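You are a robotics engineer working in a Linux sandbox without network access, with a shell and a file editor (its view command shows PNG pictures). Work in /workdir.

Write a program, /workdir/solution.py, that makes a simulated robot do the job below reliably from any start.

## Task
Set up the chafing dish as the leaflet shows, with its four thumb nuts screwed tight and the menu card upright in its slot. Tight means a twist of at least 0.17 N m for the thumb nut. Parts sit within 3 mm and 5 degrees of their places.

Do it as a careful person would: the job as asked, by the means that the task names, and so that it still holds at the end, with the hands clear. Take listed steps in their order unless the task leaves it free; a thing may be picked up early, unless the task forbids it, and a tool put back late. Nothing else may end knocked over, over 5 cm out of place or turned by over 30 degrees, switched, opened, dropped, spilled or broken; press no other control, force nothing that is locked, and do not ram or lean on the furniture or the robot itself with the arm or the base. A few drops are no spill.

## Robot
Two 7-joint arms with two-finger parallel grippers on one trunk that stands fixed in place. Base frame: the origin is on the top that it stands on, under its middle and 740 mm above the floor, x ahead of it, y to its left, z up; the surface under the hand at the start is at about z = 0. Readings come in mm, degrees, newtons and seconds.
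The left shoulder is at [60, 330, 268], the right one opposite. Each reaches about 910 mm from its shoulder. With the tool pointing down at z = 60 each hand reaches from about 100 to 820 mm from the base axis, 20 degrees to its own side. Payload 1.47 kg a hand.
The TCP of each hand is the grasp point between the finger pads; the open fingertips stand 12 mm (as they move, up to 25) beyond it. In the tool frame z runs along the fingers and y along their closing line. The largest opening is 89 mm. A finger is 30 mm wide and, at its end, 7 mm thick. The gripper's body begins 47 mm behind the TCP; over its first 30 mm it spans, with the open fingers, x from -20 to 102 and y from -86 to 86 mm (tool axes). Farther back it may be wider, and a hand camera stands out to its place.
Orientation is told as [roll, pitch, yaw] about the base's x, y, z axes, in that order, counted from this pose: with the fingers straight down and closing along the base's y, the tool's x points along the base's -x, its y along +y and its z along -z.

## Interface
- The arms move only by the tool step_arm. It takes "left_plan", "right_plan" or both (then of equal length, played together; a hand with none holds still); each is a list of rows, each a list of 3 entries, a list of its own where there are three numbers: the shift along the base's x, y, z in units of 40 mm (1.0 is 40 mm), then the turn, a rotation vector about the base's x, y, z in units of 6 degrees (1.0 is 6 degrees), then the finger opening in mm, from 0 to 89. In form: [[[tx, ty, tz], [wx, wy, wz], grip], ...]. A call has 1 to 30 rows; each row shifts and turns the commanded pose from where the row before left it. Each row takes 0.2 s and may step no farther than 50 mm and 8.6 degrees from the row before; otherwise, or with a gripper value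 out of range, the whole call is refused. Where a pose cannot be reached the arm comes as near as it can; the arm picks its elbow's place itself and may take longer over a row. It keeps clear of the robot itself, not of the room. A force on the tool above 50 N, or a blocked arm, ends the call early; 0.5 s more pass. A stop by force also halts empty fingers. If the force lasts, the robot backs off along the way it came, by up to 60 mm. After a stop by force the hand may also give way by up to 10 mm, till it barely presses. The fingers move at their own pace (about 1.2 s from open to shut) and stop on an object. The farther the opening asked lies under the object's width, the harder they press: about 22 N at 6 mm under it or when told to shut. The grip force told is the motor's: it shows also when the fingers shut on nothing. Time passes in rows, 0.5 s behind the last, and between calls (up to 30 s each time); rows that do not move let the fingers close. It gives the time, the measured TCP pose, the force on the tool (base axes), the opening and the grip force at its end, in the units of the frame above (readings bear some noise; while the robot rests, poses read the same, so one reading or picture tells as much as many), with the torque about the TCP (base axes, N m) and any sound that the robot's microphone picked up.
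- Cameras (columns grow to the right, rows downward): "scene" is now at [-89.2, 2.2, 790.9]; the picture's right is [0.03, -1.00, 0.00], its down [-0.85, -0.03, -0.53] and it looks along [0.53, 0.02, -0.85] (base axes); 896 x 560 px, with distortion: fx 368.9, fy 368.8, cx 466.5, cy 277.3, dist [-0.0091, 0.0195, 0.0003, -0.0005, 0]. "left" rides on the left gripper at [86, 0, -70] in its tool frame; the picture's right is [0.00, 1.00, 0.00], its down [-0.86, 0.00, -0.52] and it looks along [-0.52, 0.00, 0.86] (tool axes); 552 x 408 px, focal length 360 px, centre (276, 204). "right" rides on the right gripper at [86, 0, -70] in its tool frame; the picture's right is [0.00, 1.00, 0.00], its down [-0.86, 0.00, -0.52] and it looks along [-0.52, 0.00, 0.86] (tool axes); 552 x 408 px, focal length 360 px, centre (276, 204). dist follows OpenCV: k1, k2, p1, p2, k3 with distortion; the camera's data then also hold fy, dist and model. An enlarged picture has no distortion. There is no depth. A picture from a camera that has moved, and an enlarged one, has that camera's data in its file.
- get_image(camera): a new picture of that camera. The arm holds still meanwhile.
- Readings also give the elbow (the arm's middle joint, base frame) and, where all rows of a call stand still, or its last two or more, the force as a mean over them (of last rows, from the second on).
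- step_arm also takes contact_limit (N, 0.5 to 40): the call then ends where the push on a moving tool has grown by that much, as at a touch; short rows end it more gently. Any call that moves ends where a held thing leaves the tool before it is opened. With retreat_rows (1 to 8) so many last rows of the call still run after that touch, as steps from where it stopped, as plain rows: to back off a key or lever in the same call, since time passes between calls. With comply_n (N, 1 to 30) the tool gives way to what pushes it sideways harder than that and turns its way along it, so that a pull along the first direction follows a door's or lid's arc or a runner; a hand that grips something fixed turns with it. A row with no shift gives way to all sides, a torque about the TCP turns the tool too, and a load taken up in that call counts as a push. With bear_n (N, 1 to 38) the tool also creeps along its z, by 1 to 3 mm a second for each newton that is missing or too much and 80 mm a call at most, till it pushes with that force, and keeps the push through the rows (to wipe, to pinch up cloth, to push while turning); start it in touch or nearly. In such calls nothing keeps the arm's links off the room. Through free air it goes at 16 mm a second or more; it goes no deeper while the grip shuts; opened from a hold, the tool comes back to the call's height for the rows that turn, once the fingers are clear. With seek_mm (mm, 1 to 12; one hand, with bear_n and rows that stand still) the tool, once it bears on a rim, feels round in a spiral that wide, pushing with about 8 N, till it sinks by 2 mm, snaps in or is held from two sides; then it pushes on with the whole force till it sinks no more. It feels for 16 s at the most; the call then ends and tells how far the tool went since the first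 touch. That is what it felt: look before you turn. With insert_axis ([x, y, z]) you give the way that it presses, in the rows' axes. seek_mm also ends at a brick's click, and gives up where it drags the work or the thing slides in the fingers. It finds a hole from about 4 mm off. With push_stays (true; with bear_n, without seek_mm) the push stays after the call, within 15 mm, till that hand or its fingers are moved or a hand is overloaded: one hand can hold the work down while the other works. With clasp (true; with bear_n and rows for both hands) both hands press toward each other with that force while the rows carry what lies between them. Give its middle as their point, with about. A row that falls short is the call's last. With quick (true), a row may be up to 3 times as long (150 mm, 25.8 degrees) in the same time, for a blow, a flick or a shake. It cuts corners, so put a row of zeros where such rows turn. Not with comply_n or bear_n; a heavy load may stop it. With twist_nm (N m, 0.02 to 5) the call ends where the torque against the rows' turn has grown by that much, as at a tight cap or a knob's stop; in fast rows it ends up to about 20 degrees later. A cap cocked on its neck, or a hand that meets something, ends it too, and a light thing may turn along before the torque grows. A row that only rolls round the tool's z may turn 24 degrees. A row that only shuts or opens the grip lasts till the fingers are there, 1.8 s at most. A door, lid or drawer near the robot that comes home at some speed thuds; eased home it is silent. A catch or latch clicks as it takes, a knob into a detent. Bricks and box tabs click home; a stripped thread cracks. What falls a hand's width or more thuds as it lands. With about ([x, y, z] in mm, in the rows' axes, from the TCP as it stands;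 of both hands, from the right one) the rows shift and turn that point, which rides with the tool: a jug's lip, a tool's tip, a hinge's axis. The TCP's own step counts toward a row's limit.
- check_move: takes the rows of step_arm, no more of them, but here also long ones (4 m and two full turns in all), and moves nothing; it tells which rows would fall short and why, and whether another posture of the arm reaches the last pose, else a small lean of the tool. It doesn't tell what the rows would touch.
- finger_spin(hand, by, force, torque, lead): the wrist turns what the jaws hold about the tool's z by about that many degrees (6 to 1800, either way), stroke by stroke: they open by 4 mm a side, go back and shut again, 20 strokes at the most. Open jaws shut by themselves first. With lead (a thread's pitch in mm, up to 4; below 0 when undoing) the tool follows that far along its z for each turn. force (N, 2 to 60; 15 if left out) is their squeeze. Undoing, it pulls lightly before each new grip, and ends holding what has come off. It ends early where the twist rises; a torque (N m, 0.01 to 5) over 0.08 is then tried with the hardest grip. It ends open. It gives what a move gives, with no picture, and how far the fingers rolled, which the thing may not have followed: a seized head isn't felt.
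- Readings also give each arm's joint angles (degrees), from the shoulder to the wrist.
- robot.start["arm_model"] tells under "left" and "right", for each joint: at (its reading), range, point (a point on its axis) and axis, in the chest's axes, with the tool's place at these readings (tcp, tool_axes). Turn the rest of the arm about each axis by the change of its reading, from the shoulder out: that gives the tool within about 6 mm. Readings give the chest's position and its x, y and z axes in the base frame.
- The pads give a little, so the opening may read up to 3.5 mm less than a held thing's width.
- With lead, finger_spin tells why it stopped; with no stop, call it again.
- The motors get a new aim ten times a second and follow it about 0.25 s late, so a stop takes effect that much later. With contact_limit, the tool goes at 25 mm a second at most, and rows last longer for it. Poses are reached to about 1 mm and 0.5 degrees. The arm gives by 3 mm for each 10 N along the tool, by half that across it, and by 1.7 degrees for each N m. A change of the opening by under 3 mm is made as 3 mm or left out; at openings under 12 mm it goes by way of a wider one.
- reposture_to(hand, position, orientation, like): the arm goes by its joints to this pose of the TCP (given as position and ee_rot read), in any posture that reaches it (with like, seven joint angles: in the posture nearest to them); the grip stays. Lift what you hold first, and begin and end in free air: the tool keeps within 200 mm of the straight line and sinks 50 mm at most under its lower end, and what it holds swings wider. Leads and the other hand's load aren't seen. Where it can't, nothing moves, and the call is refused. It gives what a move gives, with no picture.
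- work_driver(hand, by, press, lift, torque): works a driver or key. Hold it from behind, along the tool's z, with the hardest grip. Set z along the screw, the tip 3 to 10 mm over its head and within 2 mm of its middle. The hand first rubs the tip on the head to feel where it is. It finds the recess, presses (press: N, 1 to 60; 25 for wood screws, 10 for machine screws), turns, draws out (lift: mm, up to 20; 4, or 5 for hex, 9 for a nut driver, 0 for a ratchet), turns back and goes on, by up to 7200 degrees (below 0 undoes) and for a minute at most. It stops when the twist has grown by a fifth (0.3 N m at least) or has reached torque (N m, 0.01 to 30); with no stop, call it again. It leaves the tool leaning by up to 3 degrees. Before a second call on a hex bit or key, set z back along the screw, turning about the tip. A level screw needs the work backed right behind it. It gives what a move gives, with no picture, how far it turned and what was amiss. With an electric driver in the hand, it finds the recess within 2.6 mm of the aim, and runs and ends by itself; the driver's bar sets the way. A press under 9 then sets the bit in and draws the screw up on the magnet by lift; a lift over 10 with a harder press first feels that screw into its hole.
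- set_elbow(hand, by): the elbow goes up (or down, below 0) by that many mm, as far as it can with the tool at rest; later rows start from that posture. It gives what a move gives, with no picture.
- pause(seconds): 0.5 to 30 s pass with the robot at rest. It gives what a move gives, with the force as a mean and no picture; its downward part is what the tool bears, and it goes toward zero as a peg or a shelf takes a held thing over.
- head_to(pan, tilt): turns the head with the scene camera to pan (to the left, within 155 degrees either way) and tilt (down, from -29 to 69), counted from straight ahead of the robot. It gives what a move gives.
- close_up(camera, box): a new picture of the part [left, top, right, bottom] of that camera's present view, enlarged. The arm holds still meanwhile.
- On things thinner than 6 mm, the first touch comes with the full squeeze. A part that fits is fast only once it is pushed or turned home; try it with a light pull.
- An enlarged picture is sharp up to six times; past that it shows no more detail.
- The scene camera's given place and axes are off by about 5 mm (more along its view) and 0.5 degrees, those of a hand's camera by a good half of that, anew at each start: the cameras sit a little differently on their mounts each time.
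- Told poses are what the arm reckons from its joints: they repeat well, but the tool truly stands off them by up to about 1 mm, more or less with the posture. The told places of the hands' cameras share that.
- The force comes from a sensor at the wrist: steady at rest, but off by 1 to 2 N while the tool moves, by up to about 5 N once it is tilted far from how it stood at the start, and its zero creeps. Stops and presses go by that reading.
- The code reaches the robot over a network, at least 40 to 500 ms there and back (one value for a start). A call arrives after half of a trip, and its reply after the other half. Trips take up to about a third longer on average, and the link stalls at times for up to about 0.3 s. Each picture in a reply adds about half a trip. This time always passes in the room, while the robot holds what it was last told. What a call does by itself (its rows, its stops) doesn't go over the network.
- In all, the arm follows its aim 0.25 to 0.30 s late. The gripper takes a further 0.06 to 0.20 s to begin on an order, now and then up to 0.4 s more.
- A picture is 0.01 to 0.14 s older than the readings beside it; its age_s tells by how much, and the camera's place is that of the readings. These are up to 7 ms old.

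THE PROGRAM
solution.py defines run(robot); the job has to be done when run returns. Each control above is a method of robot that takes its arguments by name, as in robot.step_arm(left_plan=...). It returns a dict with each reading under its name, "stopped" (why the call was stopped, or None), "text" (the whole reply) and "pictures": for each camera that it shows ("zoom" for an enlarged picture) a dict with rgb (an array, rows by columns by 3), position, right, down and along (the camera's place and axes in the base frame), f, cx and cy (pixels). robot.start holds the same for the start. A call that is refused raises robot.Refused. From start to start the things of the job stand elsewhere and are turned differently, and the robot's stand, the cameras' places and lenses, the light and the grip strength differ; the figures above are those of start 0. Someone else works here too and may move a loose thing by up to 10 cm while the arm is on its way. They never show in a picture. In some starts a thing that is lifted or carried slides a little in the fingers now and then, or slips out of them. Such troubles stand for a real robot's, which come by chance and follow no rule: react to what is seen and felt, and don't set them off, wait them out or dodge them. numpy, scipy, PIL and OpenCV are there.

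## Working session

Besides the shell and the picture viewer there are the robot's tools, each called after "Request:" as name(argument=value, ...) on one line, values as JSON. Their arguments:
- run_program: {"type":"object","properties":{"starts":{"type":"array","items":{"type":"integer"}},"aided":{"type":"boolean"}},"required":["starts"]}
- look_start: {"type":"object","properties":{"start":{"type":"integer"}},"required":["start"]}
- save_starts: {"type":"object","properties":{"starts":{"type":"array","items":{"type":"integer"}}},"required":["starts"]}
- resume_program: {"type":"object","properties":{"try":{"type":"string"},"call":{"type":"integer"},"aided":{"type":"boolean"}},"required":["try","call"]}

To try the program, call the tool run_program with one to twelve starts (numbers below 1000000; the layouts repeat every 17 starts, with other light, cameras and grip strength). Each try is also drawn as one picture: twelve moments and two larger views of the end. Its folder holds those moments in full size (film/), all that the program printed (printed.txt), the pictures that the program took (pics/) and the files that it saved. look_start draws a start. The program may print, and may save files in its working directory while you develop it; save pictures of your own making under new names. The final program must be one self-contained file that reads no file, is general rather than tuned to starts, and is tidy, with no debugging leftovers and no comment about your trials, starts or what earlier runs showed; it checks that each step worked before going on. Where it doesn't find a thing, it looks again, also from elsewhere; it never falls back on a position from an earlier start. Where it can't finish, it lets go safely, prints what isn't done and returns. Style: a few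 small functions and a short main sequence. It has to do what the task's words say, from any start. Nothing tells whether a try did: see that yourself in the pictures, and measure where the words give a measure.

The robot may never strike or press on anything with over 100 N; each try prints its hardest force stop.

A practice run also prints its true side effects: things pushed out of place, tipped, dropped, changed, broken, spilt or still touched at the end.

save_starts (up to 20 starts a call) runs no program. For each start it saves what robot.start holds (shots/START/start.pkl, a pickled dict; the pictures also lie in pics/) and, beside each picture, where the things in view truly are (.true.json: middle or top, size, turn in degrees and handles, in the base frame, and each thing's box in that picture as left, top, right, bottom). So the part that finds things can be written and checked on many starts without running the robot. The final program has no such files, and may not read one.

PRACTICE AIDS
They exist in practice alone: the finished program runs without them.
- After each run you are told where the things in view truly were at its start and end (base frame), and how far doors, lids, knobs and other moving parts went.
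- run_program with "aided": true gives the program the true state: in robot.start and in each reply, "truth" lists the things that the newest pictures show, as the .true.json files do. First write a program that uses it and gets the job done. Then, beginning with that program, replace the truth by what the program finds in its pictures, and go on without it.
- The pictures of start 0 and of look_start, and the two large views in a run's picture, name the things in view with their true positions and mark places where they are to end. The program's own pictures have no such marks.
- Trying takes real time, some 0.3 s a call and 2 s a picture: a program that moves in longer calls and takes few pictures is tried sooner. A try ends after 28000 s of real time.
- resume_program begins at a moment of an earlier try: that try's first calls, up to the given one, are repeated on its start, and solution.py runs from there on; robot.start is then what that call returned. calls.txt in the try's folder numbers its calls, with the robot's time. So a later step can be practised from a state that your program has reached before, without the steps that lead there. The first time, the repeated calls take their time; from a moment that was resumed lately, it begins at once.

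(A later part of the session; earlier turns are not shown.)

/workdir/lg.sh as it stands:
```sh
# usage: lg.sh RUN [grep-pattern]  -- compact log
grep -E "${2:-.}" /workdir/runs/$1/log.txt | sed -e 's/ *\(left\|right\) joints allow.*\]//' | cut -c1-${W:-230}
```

Request:
run_program(starts=[0,3,4,6,7,8,9,10])

```text
start 0: the program ran to its end; ended at 85 s after 31 calls; force stops 0; side effects: none; picture: runs/019_start0/film.png
truly, at the start (base frame, mm): burner tray middle [525.0, -119.0, 17.0], turned 138.0 degrees; square leg middle [771.0, -76.0, 66.0], turned 144.0 degrees; square leg middle [731.0, -46.0, 66.0], turned 144.0 degrees; square leg middle [690.0, -17.0, 66.0], turned 144.0 degrees; square leg middle [650.0, 12.0, 66.0], turned 144.0 degrees; fuel can middle [405.0, 251.0, 21.0], turned 129.0 degrees; fuel can middle [367.0, 343.0, 21.0], turned 127.0 degrees; pan frame middle [891.0, -307.0, 6.0], turned 139.0 degrees; water pan middle [684.0, -392.0, 35.0], turned 133.0 degrees; food dish middle [288.0, 21.0, 32.0], turned -149.0 degrees; dish lid middle [384.0, 120.0, 16.0], turned -129.0 degrees; food dish middle [148.0, 149.0, 32.0], turned -139.0 degrees; dish lid middle [268.0, 235.0, 16.0], turned -139.0 degrees; menu card middle [573.0, 68.0, 33.0], turned 144.0 degrees; thumb nut middle [526.0, 179.0, 10.0], turned 131.0 degrees; thumb nut middle [485.0, 224.0, 10.0], turned 153.0 degrees
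truly, at the end (base frame, mm): burner tray middle [525.0, -119.0, 17.0], turned 138.0 degrees; square leg middle [771.0, -76.0, 66.0], turned 144.0 degrees; square leg middle [731.0, -46.0, 66.0], turned 144.0 degrees; square leg middle [690.0, -17.0, 66.0], turned 144.0 degrees; square leg middle [650.0, 12.0, 66.0], turned 144.0 degrees; fuel can middle [405.0, 251.0, 21.0], turned 129.0 degrees; fuel can middle [367.0, 343.0, 21.0], turned 127.0 degrees; pan frame middle [891.0, -307.0, 6.0], turned 139.0 degrees; water pan middle [684.0, -392.0, 35.0], turned 133.0 degrees; food dish middle [288.0, 21.0, 32.0], turned -149.0 degrees; dish lid middle [384.0, 120.0, 16.0], turned -129.0 degrees; food dish middle [148.0, 149.0, 32.0], turned -139.0 degrees; dish lid middle [268.0, 235.0, 16.0], turned -139.0 degrees; menu card middle [573.0, 68.0, 33.0], turned 144.0 degrees; thumb nut middle [526.0, 179.0, 10.0], turned 131.0 degrees; thumb nut middle [485.0, 224.0, 10.0], turned 153.0 degrees

start 3: the program ran to its end; ended at 78 s after 28 calls; force stops 0; side effects: none; picture: runs/019_start3/film.png
truly, at the start (base frame, mm): burner tray middle [524.0, -118.0, 17.0], turned 132.0 degrees; square leg middle [739.0, -83.0, 66.0], turned 141.0 degrees; square leg middle [701.0, -52.0, 66.0], turned 141.0 degrees; square leg middle [662.0, -20.0, 66.0], turned 141.0 degrees; square leg middle [623.0, 11.0, 66.0], turned 141.0 degrees; fuel can middle [443.0, 268.0, 21.0], turned 149.0 degrees; fuel can middle [330.0, 352.0, 21.0], turned 117.0 degrees; pan frame middle [858.0, -268.0, 6.0], turned 139.0 degrees; water pan middle [692.0, -432.0, 35.0], turned 134.0 degrees; food dish middle [269.0, -11.0, 32.0], turned -120.0 degrees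; dish lid middle [375.0, 93.0, 16.0], turned -138.0 degrees; food dish middle [144.0, 151.0, 32.0], turned -154.0 degrees; dish lid middle [272.0, 240.0, 16.0], turned -137.0 degrees; menu card middle [549.0, 71.0, 33.0], turned 141.0 degrees; thumb nut middle [551.0, 193.0, 10.0], turned 144.0 degrees; thumb nut middle [511.0, 217.0, 10.0], turned 124.0 degrees
truly, at the end (base frame, mm): burner tray middle [524.0, -118.0, 17.0], turned 132.0 degrees; square leg middle [739.0, -83.0, 66.0], turned 141.0 degrees; square leg middle [701.0, -52.0, 66.0], turned 141.0 degrees; square leg middle [662.0, -20.0, 66.0], turned 141.0 degrees; square leg middle [623.0, 11.0, 66.0], turned 141.0 degrees; fuel can middle [443.0, 268.0, 21.0], turned 149.0 degrees; fuel can middle [330.0, 352.0, 21.0], turned 117.0 degrees; pan frame middle [858.0, -268.0, 6.0], turned 139.0 degrees; water pan middle [692.0, -432.0, 35.0], turned 134.0 degrees; food dish middle [269.0, -11.0, 32.0], turned -120.0 degrees; dish lid middle [375.0, 93.0, 16.0], turned -138.0 degrees; food dish middle [144.0, 151.0, 32.0], turned -154.0 degrees; dish lid middle [272.0, 240.0, 16.0], turned -137.0 degrees; menu card middle [549.0, 71.0, 33.0], turned 141.0 degrees; thumb nut middle [551.0, 193.0, 10.0], turned 144.0 degrees; thumb nut middle [511.0, 217.0, 10.0], turned 124.0 degrees
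EXC Trouble('the right arm has no free path')

start 4: the program ran to its end; ended at 80 s after 31 calls; force stops 0; side effects: none; picture: runs/019_start4/film.png
truly, at the start (base frame, mm): burner tray middle [556.0, -86.0, 17.0], turned 139.0 degrees; square leg middle [755.0, -72.0, 66.0], turned 135.0 degrees; square leg middle [720.0, -36.0, 66.0], turned 135.0 degrees; square leg middle [685.0, -1.0, 66.0], turned 135.0 degrees; square leg middle [650.0, 35.0, 66.0], turned 135.0 degrees; fuel can middle [424.0, 253.0, 21.0], turned 137.0 degrees; fuel can middle [337.0, 365.0, 21.0], turned 148.0 degrees; pan frame middle [880.0, -277.0, 6.0], turned 135.0 degrees; water pan middle [709.0, -426.0, 35.0], turned 141.0 degrees; food dish middle [285.0, 22.0, 32.0], turned -144.0 degrees; dish lid middle [386.0, 113.0, 16.0], turned -130.0 degrees; food dish middle [117.0, 115.0, 32.0], turned -96.0 degrees; dish lid middle [248.0, 247.0, 16.0], turned -131.0 degrees; menu card middle [583.0, 102.0, 33.0], turned 135.0 degrees; thumb nut middle [544.0, 198.0, 10.0], turned 143.0 degrees; thumb nut middle [486.0, 217.0, 10.0], turned 132.0 degrees
truly, at the end (base frame, mm): burner tray middle [556.0, -86.0, 17.0], turned 139.0 degrees; square leg middle [755.0, -72.0, 66.0], turned 135.0 degrees; square leg middle [720.0, -36.0, 66.0], turned 135.0 degrees; square leg middle [685.0, -1.0, 66.0], turned 135.0 degrees; square leg middle [650.0, 35.0, 66.0], turned 135.0 degrees; fuel can middle [424.0, 253.0, 21.0], turned 137.0 degrees; fuel can middle [337.0, 365.0, 21.0], turned 148.0 degrees; pan frame middle [880.0, -277.0, 6.0], turned 135.0 degrees; water pan middle [709.0, -426.0, 35.0], turned 141.0 degrees; food dish middle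 [285.0, 22.0, 32.0], turned -144.0 degrees; dish lid middle [386.0, 113.0, 16.0], turned -130.0 degrees; food dish middle [117.0, 115.0, 32.0], turned -96.0 degrees; dish lid middle [248.0, 247.0, 16.0], turned -131.0 degrees; menu card middle [583.0, 102.0, 33.0], turned 135.0 degrees; thumb nut middle [544.0, 198.0, 10.0], turned 143.0 degrees; thumb nut middle [486.0, 217.0, 10.0], turned 132.0 degrees

start 6: the program ran to its end; ended at 93 s after 31 calls; force stops 0; side effects: none; picture: runs/019_start6/film.png
truly, at the start (base frame, mm): burner tray middle [539.0, -94.0, 17.0], turned 133.0 degrees; square leg middle [750.0, -101.0, 66.0], turned 126.0 degrees; square leg middle [720.0, -60.0, 66.0], turned 126.0 degrees; square leg middle [691.0, -20.0, 66.0], turned 126.0 degrees; square leg middle [661.0, 20.0, 66.0], turned 126.0 degrees; fuel can middle [421.0, 266.0, 21.0], turned 160.0 degrees; fuel can middle [350.0, 326.0, 21.0], turned 116.0 degrees; pan frame middle [870.0, -260.0, 6.0], turned 133.0 degrees; water pan middle [695.0, -374.0, 35.0], turned 136.0 degrees; food dish middle [291.0, 8.0, 32.0], turned -141.0 degrees; dish lid middle [384.0, 120.0, 16.0], turned -141.0 degrees; food dish middle [122.0, 78.0, 32.0], turned -135.0 degrees; dish lid middle [224.0, 260.0, 16.0], turned -156.0 degrees; menu card middle [605.0, 97.0, 33.0], turned 126.0 degrees; thumb nut middle [547.0, 185.0, 10.0], turned 153.0 degrees; thumb nut middle [511.0, 230.0, 10.0], turned 117.0 degrees
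truly, at the end (base frame, mm): burner tray middle [539.0, -94.0, 17.0], turned 133.0 degrees; square leg middle [750.0, -101.0, 66.0], turned 126.0 degrees; square leg middle [720.0, -60.0, 66.0], turned 126.0 degrees; square leg middle [691.0, -20.0, 66.0], turned 126.0 degrees; square leg middle [661.0, 20.0, 66.0], turned 126.0 degrees; fuel can middle [421.0, 266.0, 21.0], turned 160.0 degrees; fuel can middle [350.0, 326.0, 21.0], turned 116.0 degrees; pan frame middle [870.0, -260.0, 6.0], turned 133.0 degrees; water pan middle [695.0, -374.0, 35.0], turned 136.0 degrees; food dish middle [291.0, 8.0, 32.0], turned -141.0 degrees; dish lid middle [384.0, 120.0, 16.0], turned -141.0 degrees; food dish middle [122.0, 78.0, 32.0], turned -135.0 degrees; dish lid middle [224.0, 260.0, 16.0], turned -156.0 degrees; menu card middle [605.0, 97.0, 33.0], turned 126.0 degrees; thumb nut middle [547.0, 185.0, 10.0], turned 153.0 degrees; thumb nut middle [511.0, 230.0, 10.0], turned 117.0 degrees

start 7: the program ran to its end; ended at 76 s after 29 calls; force stops 0; side effects: none; picture: runs/019_start7/film.png
truly, at the start (base frame, mm): burner tray middle [531.0, -95.0, 17.0], turned 136.0 degrees; square leg middle [772.0, -41.0, 66.0], turned 135.0 degrees; square leg middle [737.0, -5.0, 66.0], turned 135.0 degrees; square leg middle [702.0, 30.0, 66.0], turned 135.0 degrees; square leg middle [667.0, 66.0, 66.0], turned 135.0 degrees; fuel can middle [403.0, 254.0, 21.0], turned 138.0 degrees; fuel can middle [341.0, 304.0, 21.0], turned 129.0 degrees; pan frame middle [874.0, -317.0, 6.0], turned 137.0 degrees; water pan middle [697.0, -437.0, 35.0], turned 133.0 degrees; food dish middle [284.0, 10.0, 32.0], turned -138.0 degrees;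 dish lid middle [392.0, 113.0, 16.0], turned -133.0 degrees; food dish middle [114.0, 79.0, 32.0], turned -138.0 degrees; dish lid middle [231.0, 222.0, 16.0], turned -144.0 degrees; menu card middle [600.0, 133.0, 33.0], turned 135.0 degrees; thumb nut middle [538.0, 104.0, 10.0], turned 156.0 degrees; thumb nut middle [536.0, 198.0, 10.0], turned 154.0 degrees
truly, at the end (base frame, mm): burner tray middle [531.0, -95.0, 17.0], turned 136.0 degrees; square leg middle [772.0, -41.0, 66.0], turned 135.0 degrees; square leg middle [737.0, -5.0, 66.0], turned 135.0 degrees; square leg middle [702.0, 30.0, 66.0], turned 135.0 degrees; square leg middle [667.0, 66.0, 66.0], turned 135.0 degrees; fuel can middle [403.0, 254.0, 21.0], turned 138.0 degrees; fuel can middle [341.0, 304.0, 21.0], turned 129.0 degrees; pan frame middle [874.0, -317.0, 6.0], turned 137.0 degrees; water pan middle [697.0, -437.0, 35.0], turned 133.0 degrees; food dish middle [284.0, 10.0, 32.0], turned -138.0 degrees; dish lid middle [392.0, 113.0, 16.0], turned -133.0 degrees; food dish middle [114.0, 79.0, 32.0], turned -138.0 degrees; dish lid middle [231.0, 222.0, 16.0], turned -144.0 degrees; menu card middle [600.0, 133.0, 33.0], turned 135.0 degrees; thumb nut middle [538.0, 104.0, 10.0], turned 156.0 degrees; thumb nut middle [536.0, 198.0, 10.0], turned 154.0 degrees

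start 8: the program ran to its end; ended at 76 s after 30 calls; force stops 0; side effects: none; picture: runs/019_start8/film.png
truly, at the start (base frame, mm): burner tray middle [566.0, -86.0, 17.0], turned 140.0 degrees; square leg middle [767.0, -67.0, 66.0], turned 135.0 degrees; square leg middle [732.0, -32.0, 66.0], turned 135.0 degrees; square leg middle [697.0, 4.0, 66.0], turned 135.0 degrees; square leg middle [661.0, 39.0, 66.0], turned 135.0 degrees; fuel can middle [402.0, 227.0, 21.0], turned 135.0 degrees; fuel can middle [334.0, 356.0, 21.0], turned 111.0 degrees; pan frame middle [866.0, -264.0, 6.0], turned 138.0 degrees; water pan middle [727.0, -404.0, 35.0], turned 134.0 degrees; food dish middle [284.0, -8.0, 32.0], turned -141.0 degrees; dish lid middle [364.0, 99.0, 16.0], turned -132.0 degrees; food dish middle [122.0, 113.0, 32.0], turned -158.0 degrees; dish lid middle [218.0, 254.0, 16.0], turned -151.0 degrees; menu card middle [594.0, 106.0, 33.0], turned 135.0 degrees; thumb nut middle [553.0, 190.0, 10.0], turned 131.0 degrees; thumb nut middle [505.0, 217.0, 10.0], turned 126.0 degrees
truly, at the end (base frame, mm): burner tray middle [566.0, -86.0, 17.0], turned 140.0 degrees; square leg middle [767.0, -67.0, 66.0], turned 135.0 degrees; square leg middle [732.0, -32.0, 66.0], turned 135.0 degrees; square leg middle [697.0, 4.0, 66.0], turned 135.0 degrees; square leg middle [661.0, 39.0, 66.0], turned 135.0 degrees; fuel can middle [402.0, 227.0, 21.0], turned 135.0 degrees; fuel can middle [334.0, 356.0, 21.0], turned 111.0 degrees; pan frame middle [866.0, -264.0, 6.0], turned 138.0 degrees; water pan middle [727.0, -404.0, 35.0], turned 134.0 degrees; food dish middle [284.0, -8.0, 32.0], turned -141.0 degrees; dish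 lid middle [364.0, 99.0, 16.0], turned -132.0 degrees; food dish middle [122.0, 113.0, 32.0], turned -158.0 degrees; dish lid middle [218.0, 254.0, 16.0], turned -151.0 degrees; menu card middle [594.0, 106.0, 33.0], turned 135.0 degrees; thumb nut middle [553.0, 190.0, 10.0], turned 131.0 degrees; thumb nut middle [505.0, 217.0, 10.0], turned 126.0 degrees

start 9: the program ran to its end; ended at 77 s after 30 calls; force stops 0; side effects: none; picture: runs/019_start9/film.png
truly, at the start (base frame, mm): burner tray middle [528.0, -102.0, 17.0], turned 128.0 degrees; square leg middle [759.0, -58.0, 66.0], turned 131.0 degrees; square leg middle [726.0, -20.0, 66.0], turned 131.0 degrees; square leg middle [694.0, 17.0, 66.0], turned 131.0 degrees; square leg middle [661.0, 55.0, 66.0], turned 131.0 degrees; fuel can middle [438.0, 278.0, 21.0], turned 126.0 degrees; fuel can middle [298.0, 343.0, 21.0], turned 174.0 degrees; pan frame middle [890.0, -272.0, 6.0], turned 138.0 degrees; water pan middle [714.0, -397.0, 35.0], turned 138.0 degrees; food dish middle [275.0, 17.0, 32.0], turned -133.0 degrees; dish lid middle [388.0, 115.0, 16.0], turned -135.0 degrees; food dish middle [95.0, 70.0, 32.0], turned -138.0 degrees; dish lid middle [225.0, 212.0, 16.0], turned -143.0 degrees; menu card middle [599.0, 127.0, 33.0], turned 131.0 degrees; thumb nut middle [527.0, 188.0, 10.0], turned 146.0 degrees; thumb nut middle [487.0, 232.0, 10.0], turned 157.0 degrees
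truly, at the end (base frame, mm): burner tray middle [528.0, -102.0, 17.0], turned 128.0 degrees; square leg middle [759.0, -58.0, 66.0], turned 131.0 degrees; square leg middle [726.0, -20.0, 66.0], turned 131.0 degrees; square leg middle [694.0, 17.0, 66.0], turned 131.0 degrees; square leg middle [661.0, 55.0, 66.0], turned 131.0 degrees; fuel can middle [438.0, 278.0, 21.0], turned 126.0 degrees; fuel can middle [298.0, 343.0, 21.0], turned 174.0 degrees; pan frame middle [890.0, -272.0, 6.0], turned 138.0 degrees; water pan middle [714.0, -397.0, 35.0], turned 138.0 degrees; food dish middle [275.0, 17.0, 32.0], turned -133.0 degrees; dish lid middle [388.0, 115.0, 16.0], turned -135.0 degrees; food dish middle [95.0, 70.0, 32.0], turned -138.0 degrees; dish lid middle [225.0, 212.0, 16.0], turned -143.0 degrees; menu card middle [599.0, 127.0, 33.0], turned 131.0 degrees; thumb nut middle [527.0, 188.0, 10.0], turned 146.0 degrees; thumb nut middle [487.0, 232.0, 10.0], turned 157.0 degrees

start 10: the program ran to its end; ended at 75 s after 31 calls; force stops 0; side effects: none; picture: runs/019_start10/film.png
truly, at the start (base frame, mm): burner tray middle [573.0, -90.0, 17.0], turned 135.0 degrees; square leg middle [788.0, -50.0, 66.0], turned 142.0 degrees; square leg middle [749.0, -19.0, 66.0], turned 142.0 degrees; square leg middle [710.0, 12.0, 66.0], turned 142.0 degrees; square leg middle [671.0, 43.0, 66.0], turned 142.0 degrees; fuel can middle [432.0, 260.0, 21.0], turned 133.0 degrees; fuel can middle [358.0, 349.0, 21.0], turned 140.0 degrees; pan frame middle [903.0, -290.0, 6.0], turned 136.0 degrees; water pan middle [723.0, -409.0, 35.0], turned 135.0 degrees; food dish middle [298.0, -7.0, 32.0], turned -129.0 degrees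; dish lid middle [406.0, 105.0, 16.0], turned -143.0 degrees; food dish middle [151.0, 120.0, 32.0], turned -151.0 degrees; dish lid middle [285.0, 237.0, 16.0], turned -141.0 degrees; menu card middle [596.0, 102.0, 33.0], turned 142.0 degrees; thumb nut middle [529.0, 200.0, 10.0], turned 146.0 degrees; thumb nut middle [487.0, 226.0, 10.0], turned 138.0 degrees
truly, at the end (base frame, mm): burner tray middle [573.0, -90.0, 17.0], turned 135.0 degrees; square leg middle [788.0, -50.0, 66.0], turned 142.0 degrees; square leg middle [749.0, -19.0, 66.0], turned 142.0 degrees; square leg middle [710.0, 12.0, 66.0], turned 142.0 degrees; square leg middle [671.0, 43.0, 66.0], turned 142.0 degrees; fuel can middle [432.0, 260.0, 21.0], turned 133.0 degrees; fuel can middle [358.0, 349.0, 21.0], turned 140.0 degrees; pan frame middle [903.0, -290.0, 6.0], turned 136.0 degrees; water pan middle [723.0, -409.0, 35.0], turned 135.0 degrees; food dish middle [298.0, -7.0, 32.0], turned -129.0 degrees; dish lid middle [406.0, 105.0, 16.0], turned -143.0 degrees; food dish middle [151.0, 120.0, 32.0], turned -151.0 degrees; dish lid middle [285.0, 237.0, 16.0], turned -141.0 degrees; menu card middle [596.0, 102.0, 33.0], turned 142.0 degrees; thumb nut middle [529.0, 200.0, 10.0], turned 146.0 degrees; thumb nut middle [487.0, 226.0, 10.0], turned 138.0 degrees
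```

```bash
cd /workdir; ls runs | tail -12; for s in 0 3 4 6 7 8 9 10; do echo "-- $s"; W=200 sh lg.sh 019_start$s 'FOUND|FAIL|LEANT|Trouble|detect (leaflet|rack)|mount'; awk '/FOUND/{f=1} f' runs/019_start$s/log.txt | grep detect | cut -c1-150; done
```

```text
017_start30
017_start39
017_start5
018_start1
019_start0
019_start10
019_start3
019_start4
019_start6
019_start7
019_start8
019_start9
-- 0
   detect leaflet [  30 1050 -600  680] ['(426.3 -321.4 0.0|0.0 0.0 138.1)'] 19.5s
   detect rack [  30 1050 -600  680] ['(651.1 7.1 0.0|0.0 0.0 144.1)'] 39.6s
   fit burner tray 1 OK q0.88 n361 (518.5 -126.7 -0.0|-0.0 -0.0 138.1) d [-2.22  0.39 -0.  ] [ 0.   -0.   -0.31]  0.1s mount (-2.7 -0.7 -0.8|-0.1 -0.1 0.2)
   fit burner tray 1 OK q0.86 n365 (517.6 -126.8 -0.0|0.0 -0.0 138.2) d [ 1.49  0.04 -0.  ] [0.   0.   0.41]  0.1s mount (1.4 2.3 -3.8|0.5 0.1 -0.4)
== FOUND {}
-- 3
   detect leaflet [  30 1050 -600  680] ['(336.5 -216.7 0.0|0.0 0.0 135.8)'] 9.7s
   detect rack [  30 1050 -600  680] ['(619.8 7.0 0.0|0.0 0.0 140.6)'] 38.6s
   fit burner tray 1 OK q0.82 n375 (515.0 -125.4 -0.0|0.0 -0.0 132.0) d [ 0.92  0.66 -0.01] [-0.    0.   -0.07]  0.1s mount (0.2 -0.6 0.1|0.2 0.2 0.2)
   fit burner tray 1 OK q0.84 n364 (514.6 -127.7 -0.0|0.0 0.0 132.0) d [ 1.09 -1.59 -0.  ] [-0.    0.   -0.37]  0.1s mount (1.2 2.5 -3.1|-0.1 -0.1 0.3)
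    raise Trouble(f"the {self.name} arm has no free path")
prog.Trouble: the right arm has no free path
-- 4
   detect leaflet [  30 1050 -600  680] ['(231.8 528.5 0.0|0.0 0.0 -38.0)'] 19.6s
   detect rack [  30 1050 -600  680] ['(751.3 -69.7 0.0|0.0 0.0 -46.4)'] 39.1s
   fit burner tray 1 OK q0.87 n374 (549.6 -93.9 -0.0|-0.0 -0.0 139.2) d [-2.56  3.52 -0.01] [ 0.    0.   -0.12]  0.1s mount (-2.4 -0.7 -4.2|0.1 -0.1 -0.0)
   fit burner tray 1 OK q0.84 n372 (550.2 -93.0 0.0|-0.0 -0.0 139.3) d [ 1.39 -2.09  0.01] [ 0.    0.   -0.19]  0.1s mount (0.9 0.2 7.3|0.0 -0.0 0.2)
   fit leaflet 1 FAIL q0.46 n19 (233.3 525.7 -0.0|0.0 -0.0 -38.0) d [ 1.49 -2.79 -0.  ] [-0.   -0.   -0.02]  0.0s
   fit pan frame 1 FAIL q0.42 n200 (747.3 -442.6 0.0|-0.0 0.0 141.3) d [-2.69  4.2   0.  ] [-0.   -0.    0.44]  0.0s
== FOUND {'water pan': 0}
   detect pan frame [ 620.  880. -577. -317.] [] 0.5s
-- 6
   detect leaflet [  30 1050 -600  680] [] 9.8s
   detect rack [  30 1050 -600  680] ['(659.0 16.6 0.0|0.0 0.0 126.1)'] 40.6s
   fit burner tray 1 OK q0.71 n360 (529.4 -100.2 -0.0|0.0 -0.0 133.5) d [-2.16  0.21 -0.01] [ 0.    0.   -0.16]  0.1s mount (-2.9 2.1 -2.8|0.0 0.0 -0.1)
   fit burner tray 1 OK q0.72 n365 (529.9 -100.9 -0.0|0.0 -0.0 133.5) d [-0.25 -1.71 -0.  ] [-0.   0.  -0.2]  0.1s mount (-0.3 2.2 -3.0|-0.1 -0.1 0.2)
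   detect leaflet [  30 1050 -600  680] [] 4.3s
== FOUND {'leaflet': 0}
-- 7
   detect leaflet [  30 1050 -600  680] ['(400.5 -295.2 0.0|0.0 0.0 133.9)'] 9.5s
   detect rack [  30 1050 -600  680] ['(668.9 66.9 0.0|0.0 0.0 134.5)'] 36.7s
   fit burner tray 1 OK q0.91 n366 (522.8 -103.8 -0.0|0.0 -0.0 136.5) d [-0.78 -1.23 -0.  ] [-0.    0.   -0.27]  0.1s mount (-0.6 0.7 2.1|0.2 -0.0 -0.0)
   fit burner tray 1 OK q0.88 n360 (523.2 -102.4 -0.0|0.0 -0.0 136.6) d [-1.61 -3.92 -0.  ] [-0.    0.    0.37]  0.1s mount (-1.3 4.0 0.4|0.2 0.0 -0.3)
== FOUND {}
-- 8
   detect leaflet [  30 1050 -600  680] ['(413.1 -278.3 0.0|0.0 0.0 135.9)'] 20.0s
   detect rack [  30 1050 -600  680] ['(660.1 37.6 0.0|0.0 0.0 135.2)'] 39.6s
   fit burner tray 1 OK q0.81 n368 (559.1 -93.8 0.0|0.0 0.0 140.4) d [2.78 0.74 0.  ] [-0.   -0.   -0.03]  0.1s mount (1.4 -0.8 -0.6|0.2 0.1 0.1)
   fit burner tray 1 OK q0.83 n365 (559.2 -94.3 -0.0|0.0 -0.0 140.4) d [-0.07  1.09 -0.01] [0.  0.  0.2]  0.1s mount (-0.2 0.1 -7.9|-0.1 0.0 -0.1)
== FOUND {}
-- 9
   detect leaflet [  30 1050 -600  680] ['(449.7 -320.3 0.0|0.0 0.0 140.2)'] 9.5s
   detect rack [  30 1050 -600  680] ['(662.3 57.7 0.0|0.0 0.0 130.5)'] 37.4s
   fit burner tray 1 OK q0.76 n380 (519.5 -108.2 0.0|0.0 -0.0 127.9) d [3.71 1.78 0.  ] [-0.    0.   -0.17]  0.1s mount (2.2 -1.5 -1.1|-0.2 0.1 -0.1)
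   fit burner tray 1 OK q0.79 n365 (519.5 -108.3 -0.0|0.0 -0.0 127.9) d [-0.85 -1.39 -0.01] [-0.    0.    0.34]  0.1s mount (-1.1 2.0 -5.8|-0.1 0.1 -0.3)
== FOUND {}
-- 10
   detect leaflet [  30 1050 -600  680] ['(417.0 -304.0 0.0|0.0 0.0 133.3)'] 19.2s
   detect rack [  30 1050 -600  680] ['(679.6 34.3 0.0|0.0 0.0 141.5)'] 39.1s
   fit burner tray 1 OK q0.72 n360 (566.0 -98.0 -0.0|0.0 -0.0 134.7) d [-0.54  0.28 -0.  ] [-0.    0.   -0.26]  0.1s mount (-1.3 2.2 -3.9|-0.1 -0.1 0.1)
   fit burner tray 1 OK q0.72 n370 (566.1 -97.9 0.0|0.0 0.0 134.4) d [-0.59  1.09  0.  ] [-0.    0.   -0.15]  0.1s mount (-0.7 -1.9 3.7|0.0 -0.0 0.1)
== FOUND {}
```

```bash
cd /workdir; ls; wc -l src/*; cat build.sh; cat src/a_geometry.py src/b_parts.py
```

```text
__pycache__
aid.py
build.sh
cal0.pkl
core.py
dev.py
dv.py
exp.py
grid.py
kin.py
lg.sh
log.txt
meas.py
meas2.py
mont.py
pics
prog.py
rec.py
runs
shots
solution.py
src
start0
t1.py
tune.py
tv.py
v
   70 src/a_geometry.py
  174 src/b_parts.py
  185 src/c_vision.py
  110 src/d_reach.py
  173 src/e_robot.py
  158 src/f_finding.py
  179 src/g_handling.py
 1049 total
cd /workdir; cat src/[a-z]_*.py > prog.py
"""Sets up the chafing dish in the leaflet's order.

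Parts are found by fitting their edges in the pictures, carried along paths that are checked against
a model of the table, set down by touch and then looked at again. Units: mm, degrees, newtons.
"""
from dataclasses import dataclass, field
from itertools import product

import cv2
import numpy as np
from scipy.ndimage import gaussian_filter1d
from scipy.spatial.transform import Rotation


class Trouble(Exception):
    """A step didn't work out."""


# ---------------------------------------------------------------- poses

EYE = np.eye(4)
DOWN = np.diag([-1.0, 1, -1, 1])
CORNERS = list(product((-1, 1), (-1, 1)))
inv, norm = np.linalg.inv, np.linalg.norm


def pose(x=0, y=0, z=0, yaw=0, pitch=0, roll=0):
    T = np.eye(4)
    T[:3, :3] = Rotation.from_euler("xyz", [roll, pitch, yaw], degrees=True).as_matrix()
    T[:3, 3] = x, y, z
    return T


def from_axes(x, y, z, origin):
    T = np.eye(4)
    T[:3] = np.transpose([x, y, z, origin])
    return T


def from_twist(twist):
    return from_axes(*cv2.Rodrigues(np.radians(twist[3:]))[0].T, twist[:3])


def apply(T, points):
    return np.asarray(points) @ T[:3, :3].T + T[:3, 3]


def shifted(T, x=0, y=0, z=0):
    T = T.copy()
    T[:3, 3] += x, y, z
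    return T


def turn_between(A, B):
    """The rotation vector, in base axes, that turns pose A into pose B."""
    return np.degrees(cv2.Rodrigues(B[:3, :3] @ A[:3, :3].T)[0].ravel())


def distance(A, B):
    return norm(A[:3, 3] - B[:3, 3])


def heading(vector):
    return np.degrees(np.arctan2(vector[1], vector[0]))


def lean(T):
    return np.degrees(np.arccos(np.clip(T[2, 2], -1, 1)))


# ---------------------------------------------------------------- the kit

GREY, YELLOW = 0, 1


def edge_rows(points, tangents, sign, channel):
    """Edge samples; sign tells whether the inside is higher (1) or lower (-1) in the channel, or either (0)."""
    tangents = tangents / norm(tangents, axis=1)[:, None]
    return np.c_[points, tangents, np.full(len(points), sign), np.full(len(points), channel)]


def outline(corners, count, sign, channel=GREY):
    """Samples spread evenly round a polygon that runs anticlockwise as the camera sees it."""
    sides = np.roll(corners, -1, 0) - corners
    lengths = norm(sides, axis=1)
    along = (np.arange(count) + 0.5) / count * lengths.sum()
    i = np.searchsorted(lengths.cumsum(), along)
    part = 1 - (lengths.cumsum()[i] - along) / lengths[i]
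    return edge_rows(corners[i] + part[:, None] * sides[i], sides[i], sign, channel)


def oblong(width, depth, z, x=0, y=0):
    return np.array([[x + a * width / 2, y + b * depth / 2, z] for a, b in ((-1, -1), (1, -1), (1, 1), (-1, 1))])


def circle(radius, z, x=0, y=0):
    a = np.radians(np.arange(0, 360, 10))
    return np.c_[x + radius * np.cos(a), y + radius * np.sin(a), np.full(len(a), z)]


def block(width, depth, foot, top, x=0, y=0, frame=EYE):
    return frame @ pose(x, y, (foot + top) / 2), np.array([width, depth, top - foot]) / 2


def disc(radius, foot, top, x=0):
    return [block(1.9 * radius, 1.1 * radius, foot, top, frame=pose(x, yaw=yaw)) for yaw in (0, 60, 120)]


def walls(width, depth, thick, foot, top, x=0, y=0):
    return ([block(thick, depth, foot, top, x + s * (width - thick) / 2, y) for s in (-1, 1)]
            + [block(width, thick, foot, top, x, y + s * (depth - thick) / 2) for s in (-1, 1)])


@dataclass(frozen=True)
class Hold:
    """Where the fingers may take a part: a spot, the lowest level they reach and the way they close."""
    x: float
    y: float
    low: float
    yaw: float
    width: float
    cost: float = 0


@dataclass(eq=False)
class Kind:
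    name: str
    size: float
    period: int                                     # it looks the same after this turn; 0 if round
    edges: list
    solids: list
    hulls: list = field(default_factory=list)       # convex bodies seen by their silhouettes
    holds: list = field(default_factory=list)
    tint: float = -1                                # the least yellowness of its middle


@dataclass(eq=False)
class Part:
    kind: Kind
    pose: np.ndarray
    base: "Part" = None                             # the part that it sits in or on

    @property
    def root(self):
        return self.base.root if self.base else self

    @property
    def solids(self):
        return [(self.pose @ frame, half) for frame, half in self.kind.solids]

    @property
    def corners(self):
        return np.vstack([apply(frame, list(product(*zip(-half, half)))) for frame, half in self.solids])

    def moved(self, move):
        return Part(self.kind, move @ self.pose)


def turns_of(kind):
    """The turns about its upright axis after which a part looks the same."""
    return range(0, 360, kind.period or 15)


def all_round(low, width, step=15):
    return [Hold(0, 0, low, yaw, width) for yaw in range(0, 360, step)]


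def both_ways(x, y, low, yaw, width, cost=0):
    return [Hold(s * x, s * y, low, yaw + flip, width, cost) for s in (-1, 1) for flip in (0, 180)]


SOCKETS = [(137 * a, 60 * b) for a, b in CORNERS]
BOARD = pose(roll=60) @ pose(y=151.5)

TRAY = Kind(
    "burner tray", 310, 360,
    edges=[outline(oblong(310, 202, 12, y=-11), 72, 1), outline(oblong(80, 12.8, 24, y=-102), 10, 1, YELLOW)]
    + [outline(oblong(16.6, 16.6, 34, x, y), 8, -1) for x, y in SOCKETS]
    + [outline(circle(30.5, 24, x), 12, -1) for x in (-55, 55)],
    solids=[block(310, 202, 0, 12, y=-11)] + walls(80, 12.8, 4, 12, 24, y=-102)
    + [wall for x, y in SOCKETS for wall in walls(24.6, 24.6, 4, 12, 34, x, y)])
CAN = Kind(
    "fuel can", 58, 0,
    edges=[outline(circle(27.75, 39.8), 36, 0), outline(circle(29.4, 4.5), 32, -1, YELLOW),
           outline(circle(29.4, 35), 32, 1, YELLOW)],
    solids=disc(29, 0, 40),
    holds=all_round(17, 58))
LEG = Kind(
    "leg", 60, 90,
    edges=[outline(oblong(15.7, 15.7, 100), 20, 0)],
    hulls=[(np.r_[oblong(15.8, 15.8, 0), oblong(15.8, 15.8, 100)], 40, 0, GREY),
           (np.r_[circle(3.1, 104), circle(3.1, 120.2), circle(2.1, 121.2)], 12, 0, GREY)],
    solids=[block(16, 16, 0, 100), block(6, 6, 100, 121)],
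    holds=all_round(79, 16, 90))
FRAME = Kind(
    "pan frame", 306, 180,
    edges=[outline(oblong(306, 178, 12), 96, 1), outline(oblong(223, 153, 12), 72, -1)]
    + [outline(circle(3.9, 12, x, y), 8, -1) for x, y in SOCKETS],
    solids=[block(41.5, 178, 0, 12, x=s * 132.25) for s in (-1, 1)]
    + [block(223, 12.5, 0, 12, y=s * 82.75) for s in (-1, 1)],
    holds=both_ways(132.25, 0, -8, 90, 41.5) + both_ways(132.25, 0, 0.7, 90, 41.5, 15))
NUT = Kind(
    "thumb nut", 25, 0,
    edges=[],
    hulls=[(np.r_[circle(12.3, 0), circle(12.3, 13), circle(10, 16.8), circle(3, 20)], 32, 1, YELLOW)],
    solids=disc(12.5, 0, 19),
    holds=all_round(2.5, 25), tint=0.33)
PAN = Kind(
    "water pan", 236, 180,
    edges=[outline(oblong(236, 166, 46), 80, 1), outline(oblong(215, 145, 46), 48, 0)],
    solids=walls(220, 150, 3, 0, 43) + walls(236, 166, 11, 43, 46) + [block(220, 150, 0, 3)]
    + [block(4, 50, 46, 70, x=s * 116) for s in (-1, 1)],
    holds=both_ways(116, 0, 48, 90, 4))
DISH = Kind(
    "food dish", 138, 180,
    edges=[outline(oblong(101.5, 137.5, 63.5), 56, 1), outline(oblong(95, 131, 63.5), 56, -1)],
    solids=walls(102, 138, 3.5, 0, 64) + [block(102, 138, 0, 3)],
    holds=both_ways(49, 0, 46, 90, 4) + both_ways(0, 67, 46, 0, 4, 8))
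LID = Kind(
    "dish lid", 138, 180,
    edges=[outline(oblong(100, 138, 8), 56, 1)],
    hulls=[(np.r_[circle(12, 20), circle(12, 30)], 20, -1, GREY)],
    solids=[block(100, 138, 5, 8)] + disc(12, 8, 31),
    holds=all_round(13, 24))
CARD = Kind(
    "menu card", 70, 180,
    edges=[outline(oblong(69, 4, 55), 24, 1)],
    hulls=[(np.r_[oblong(70, 4, 13), oblong(70, 4, 55)], 32, 1, GREY)],
    solids=[block(70, 4, 0, 55)],
    holds=[Hold(0, 0, 46, yaw, 4) for yaw in (0, 180)])
RACK = Kind(
    "rack", 320, 360,
    edges=[outline(oblong(320, 36, 5, x=-10), 64, 1, YELLOW)],
    hulls=[(np.r_[oblong(190, 36, 0, x=-75), oblong(190, 36, 25, x=-75)], 40, 1, YELLOW)],
    solids=[block(320, 36, 0, 5, x=-10), block(190, 36, 5, 25, x=-75), block(86, 18, 5, 17, x=95)])
EASEL = Kind(
    "leaflet", 426, 360,
    edges=[outline(apply(BOARD, oblong(426, 303, 0)), 64, 0), outline(oblong(400, 193, 3, y=96.5), 32, 1)],
    solids=[block(426, 303, -3, 0, frame=BOARD), block(400, 193, 0, 3, y=96.5)])

IN_RACK = [Part(CARD, pose(95, 0, 5))] + [Part(LEG, pose(-50 * i, 0, 5)) for i in range(4)]
KIT = {TRAY: 1, EASEL: 1, RACK: 1, FRAME: 1, PAN: 1, DISH: 2, LID: 2, CAN: 2, NUT: 4}
```

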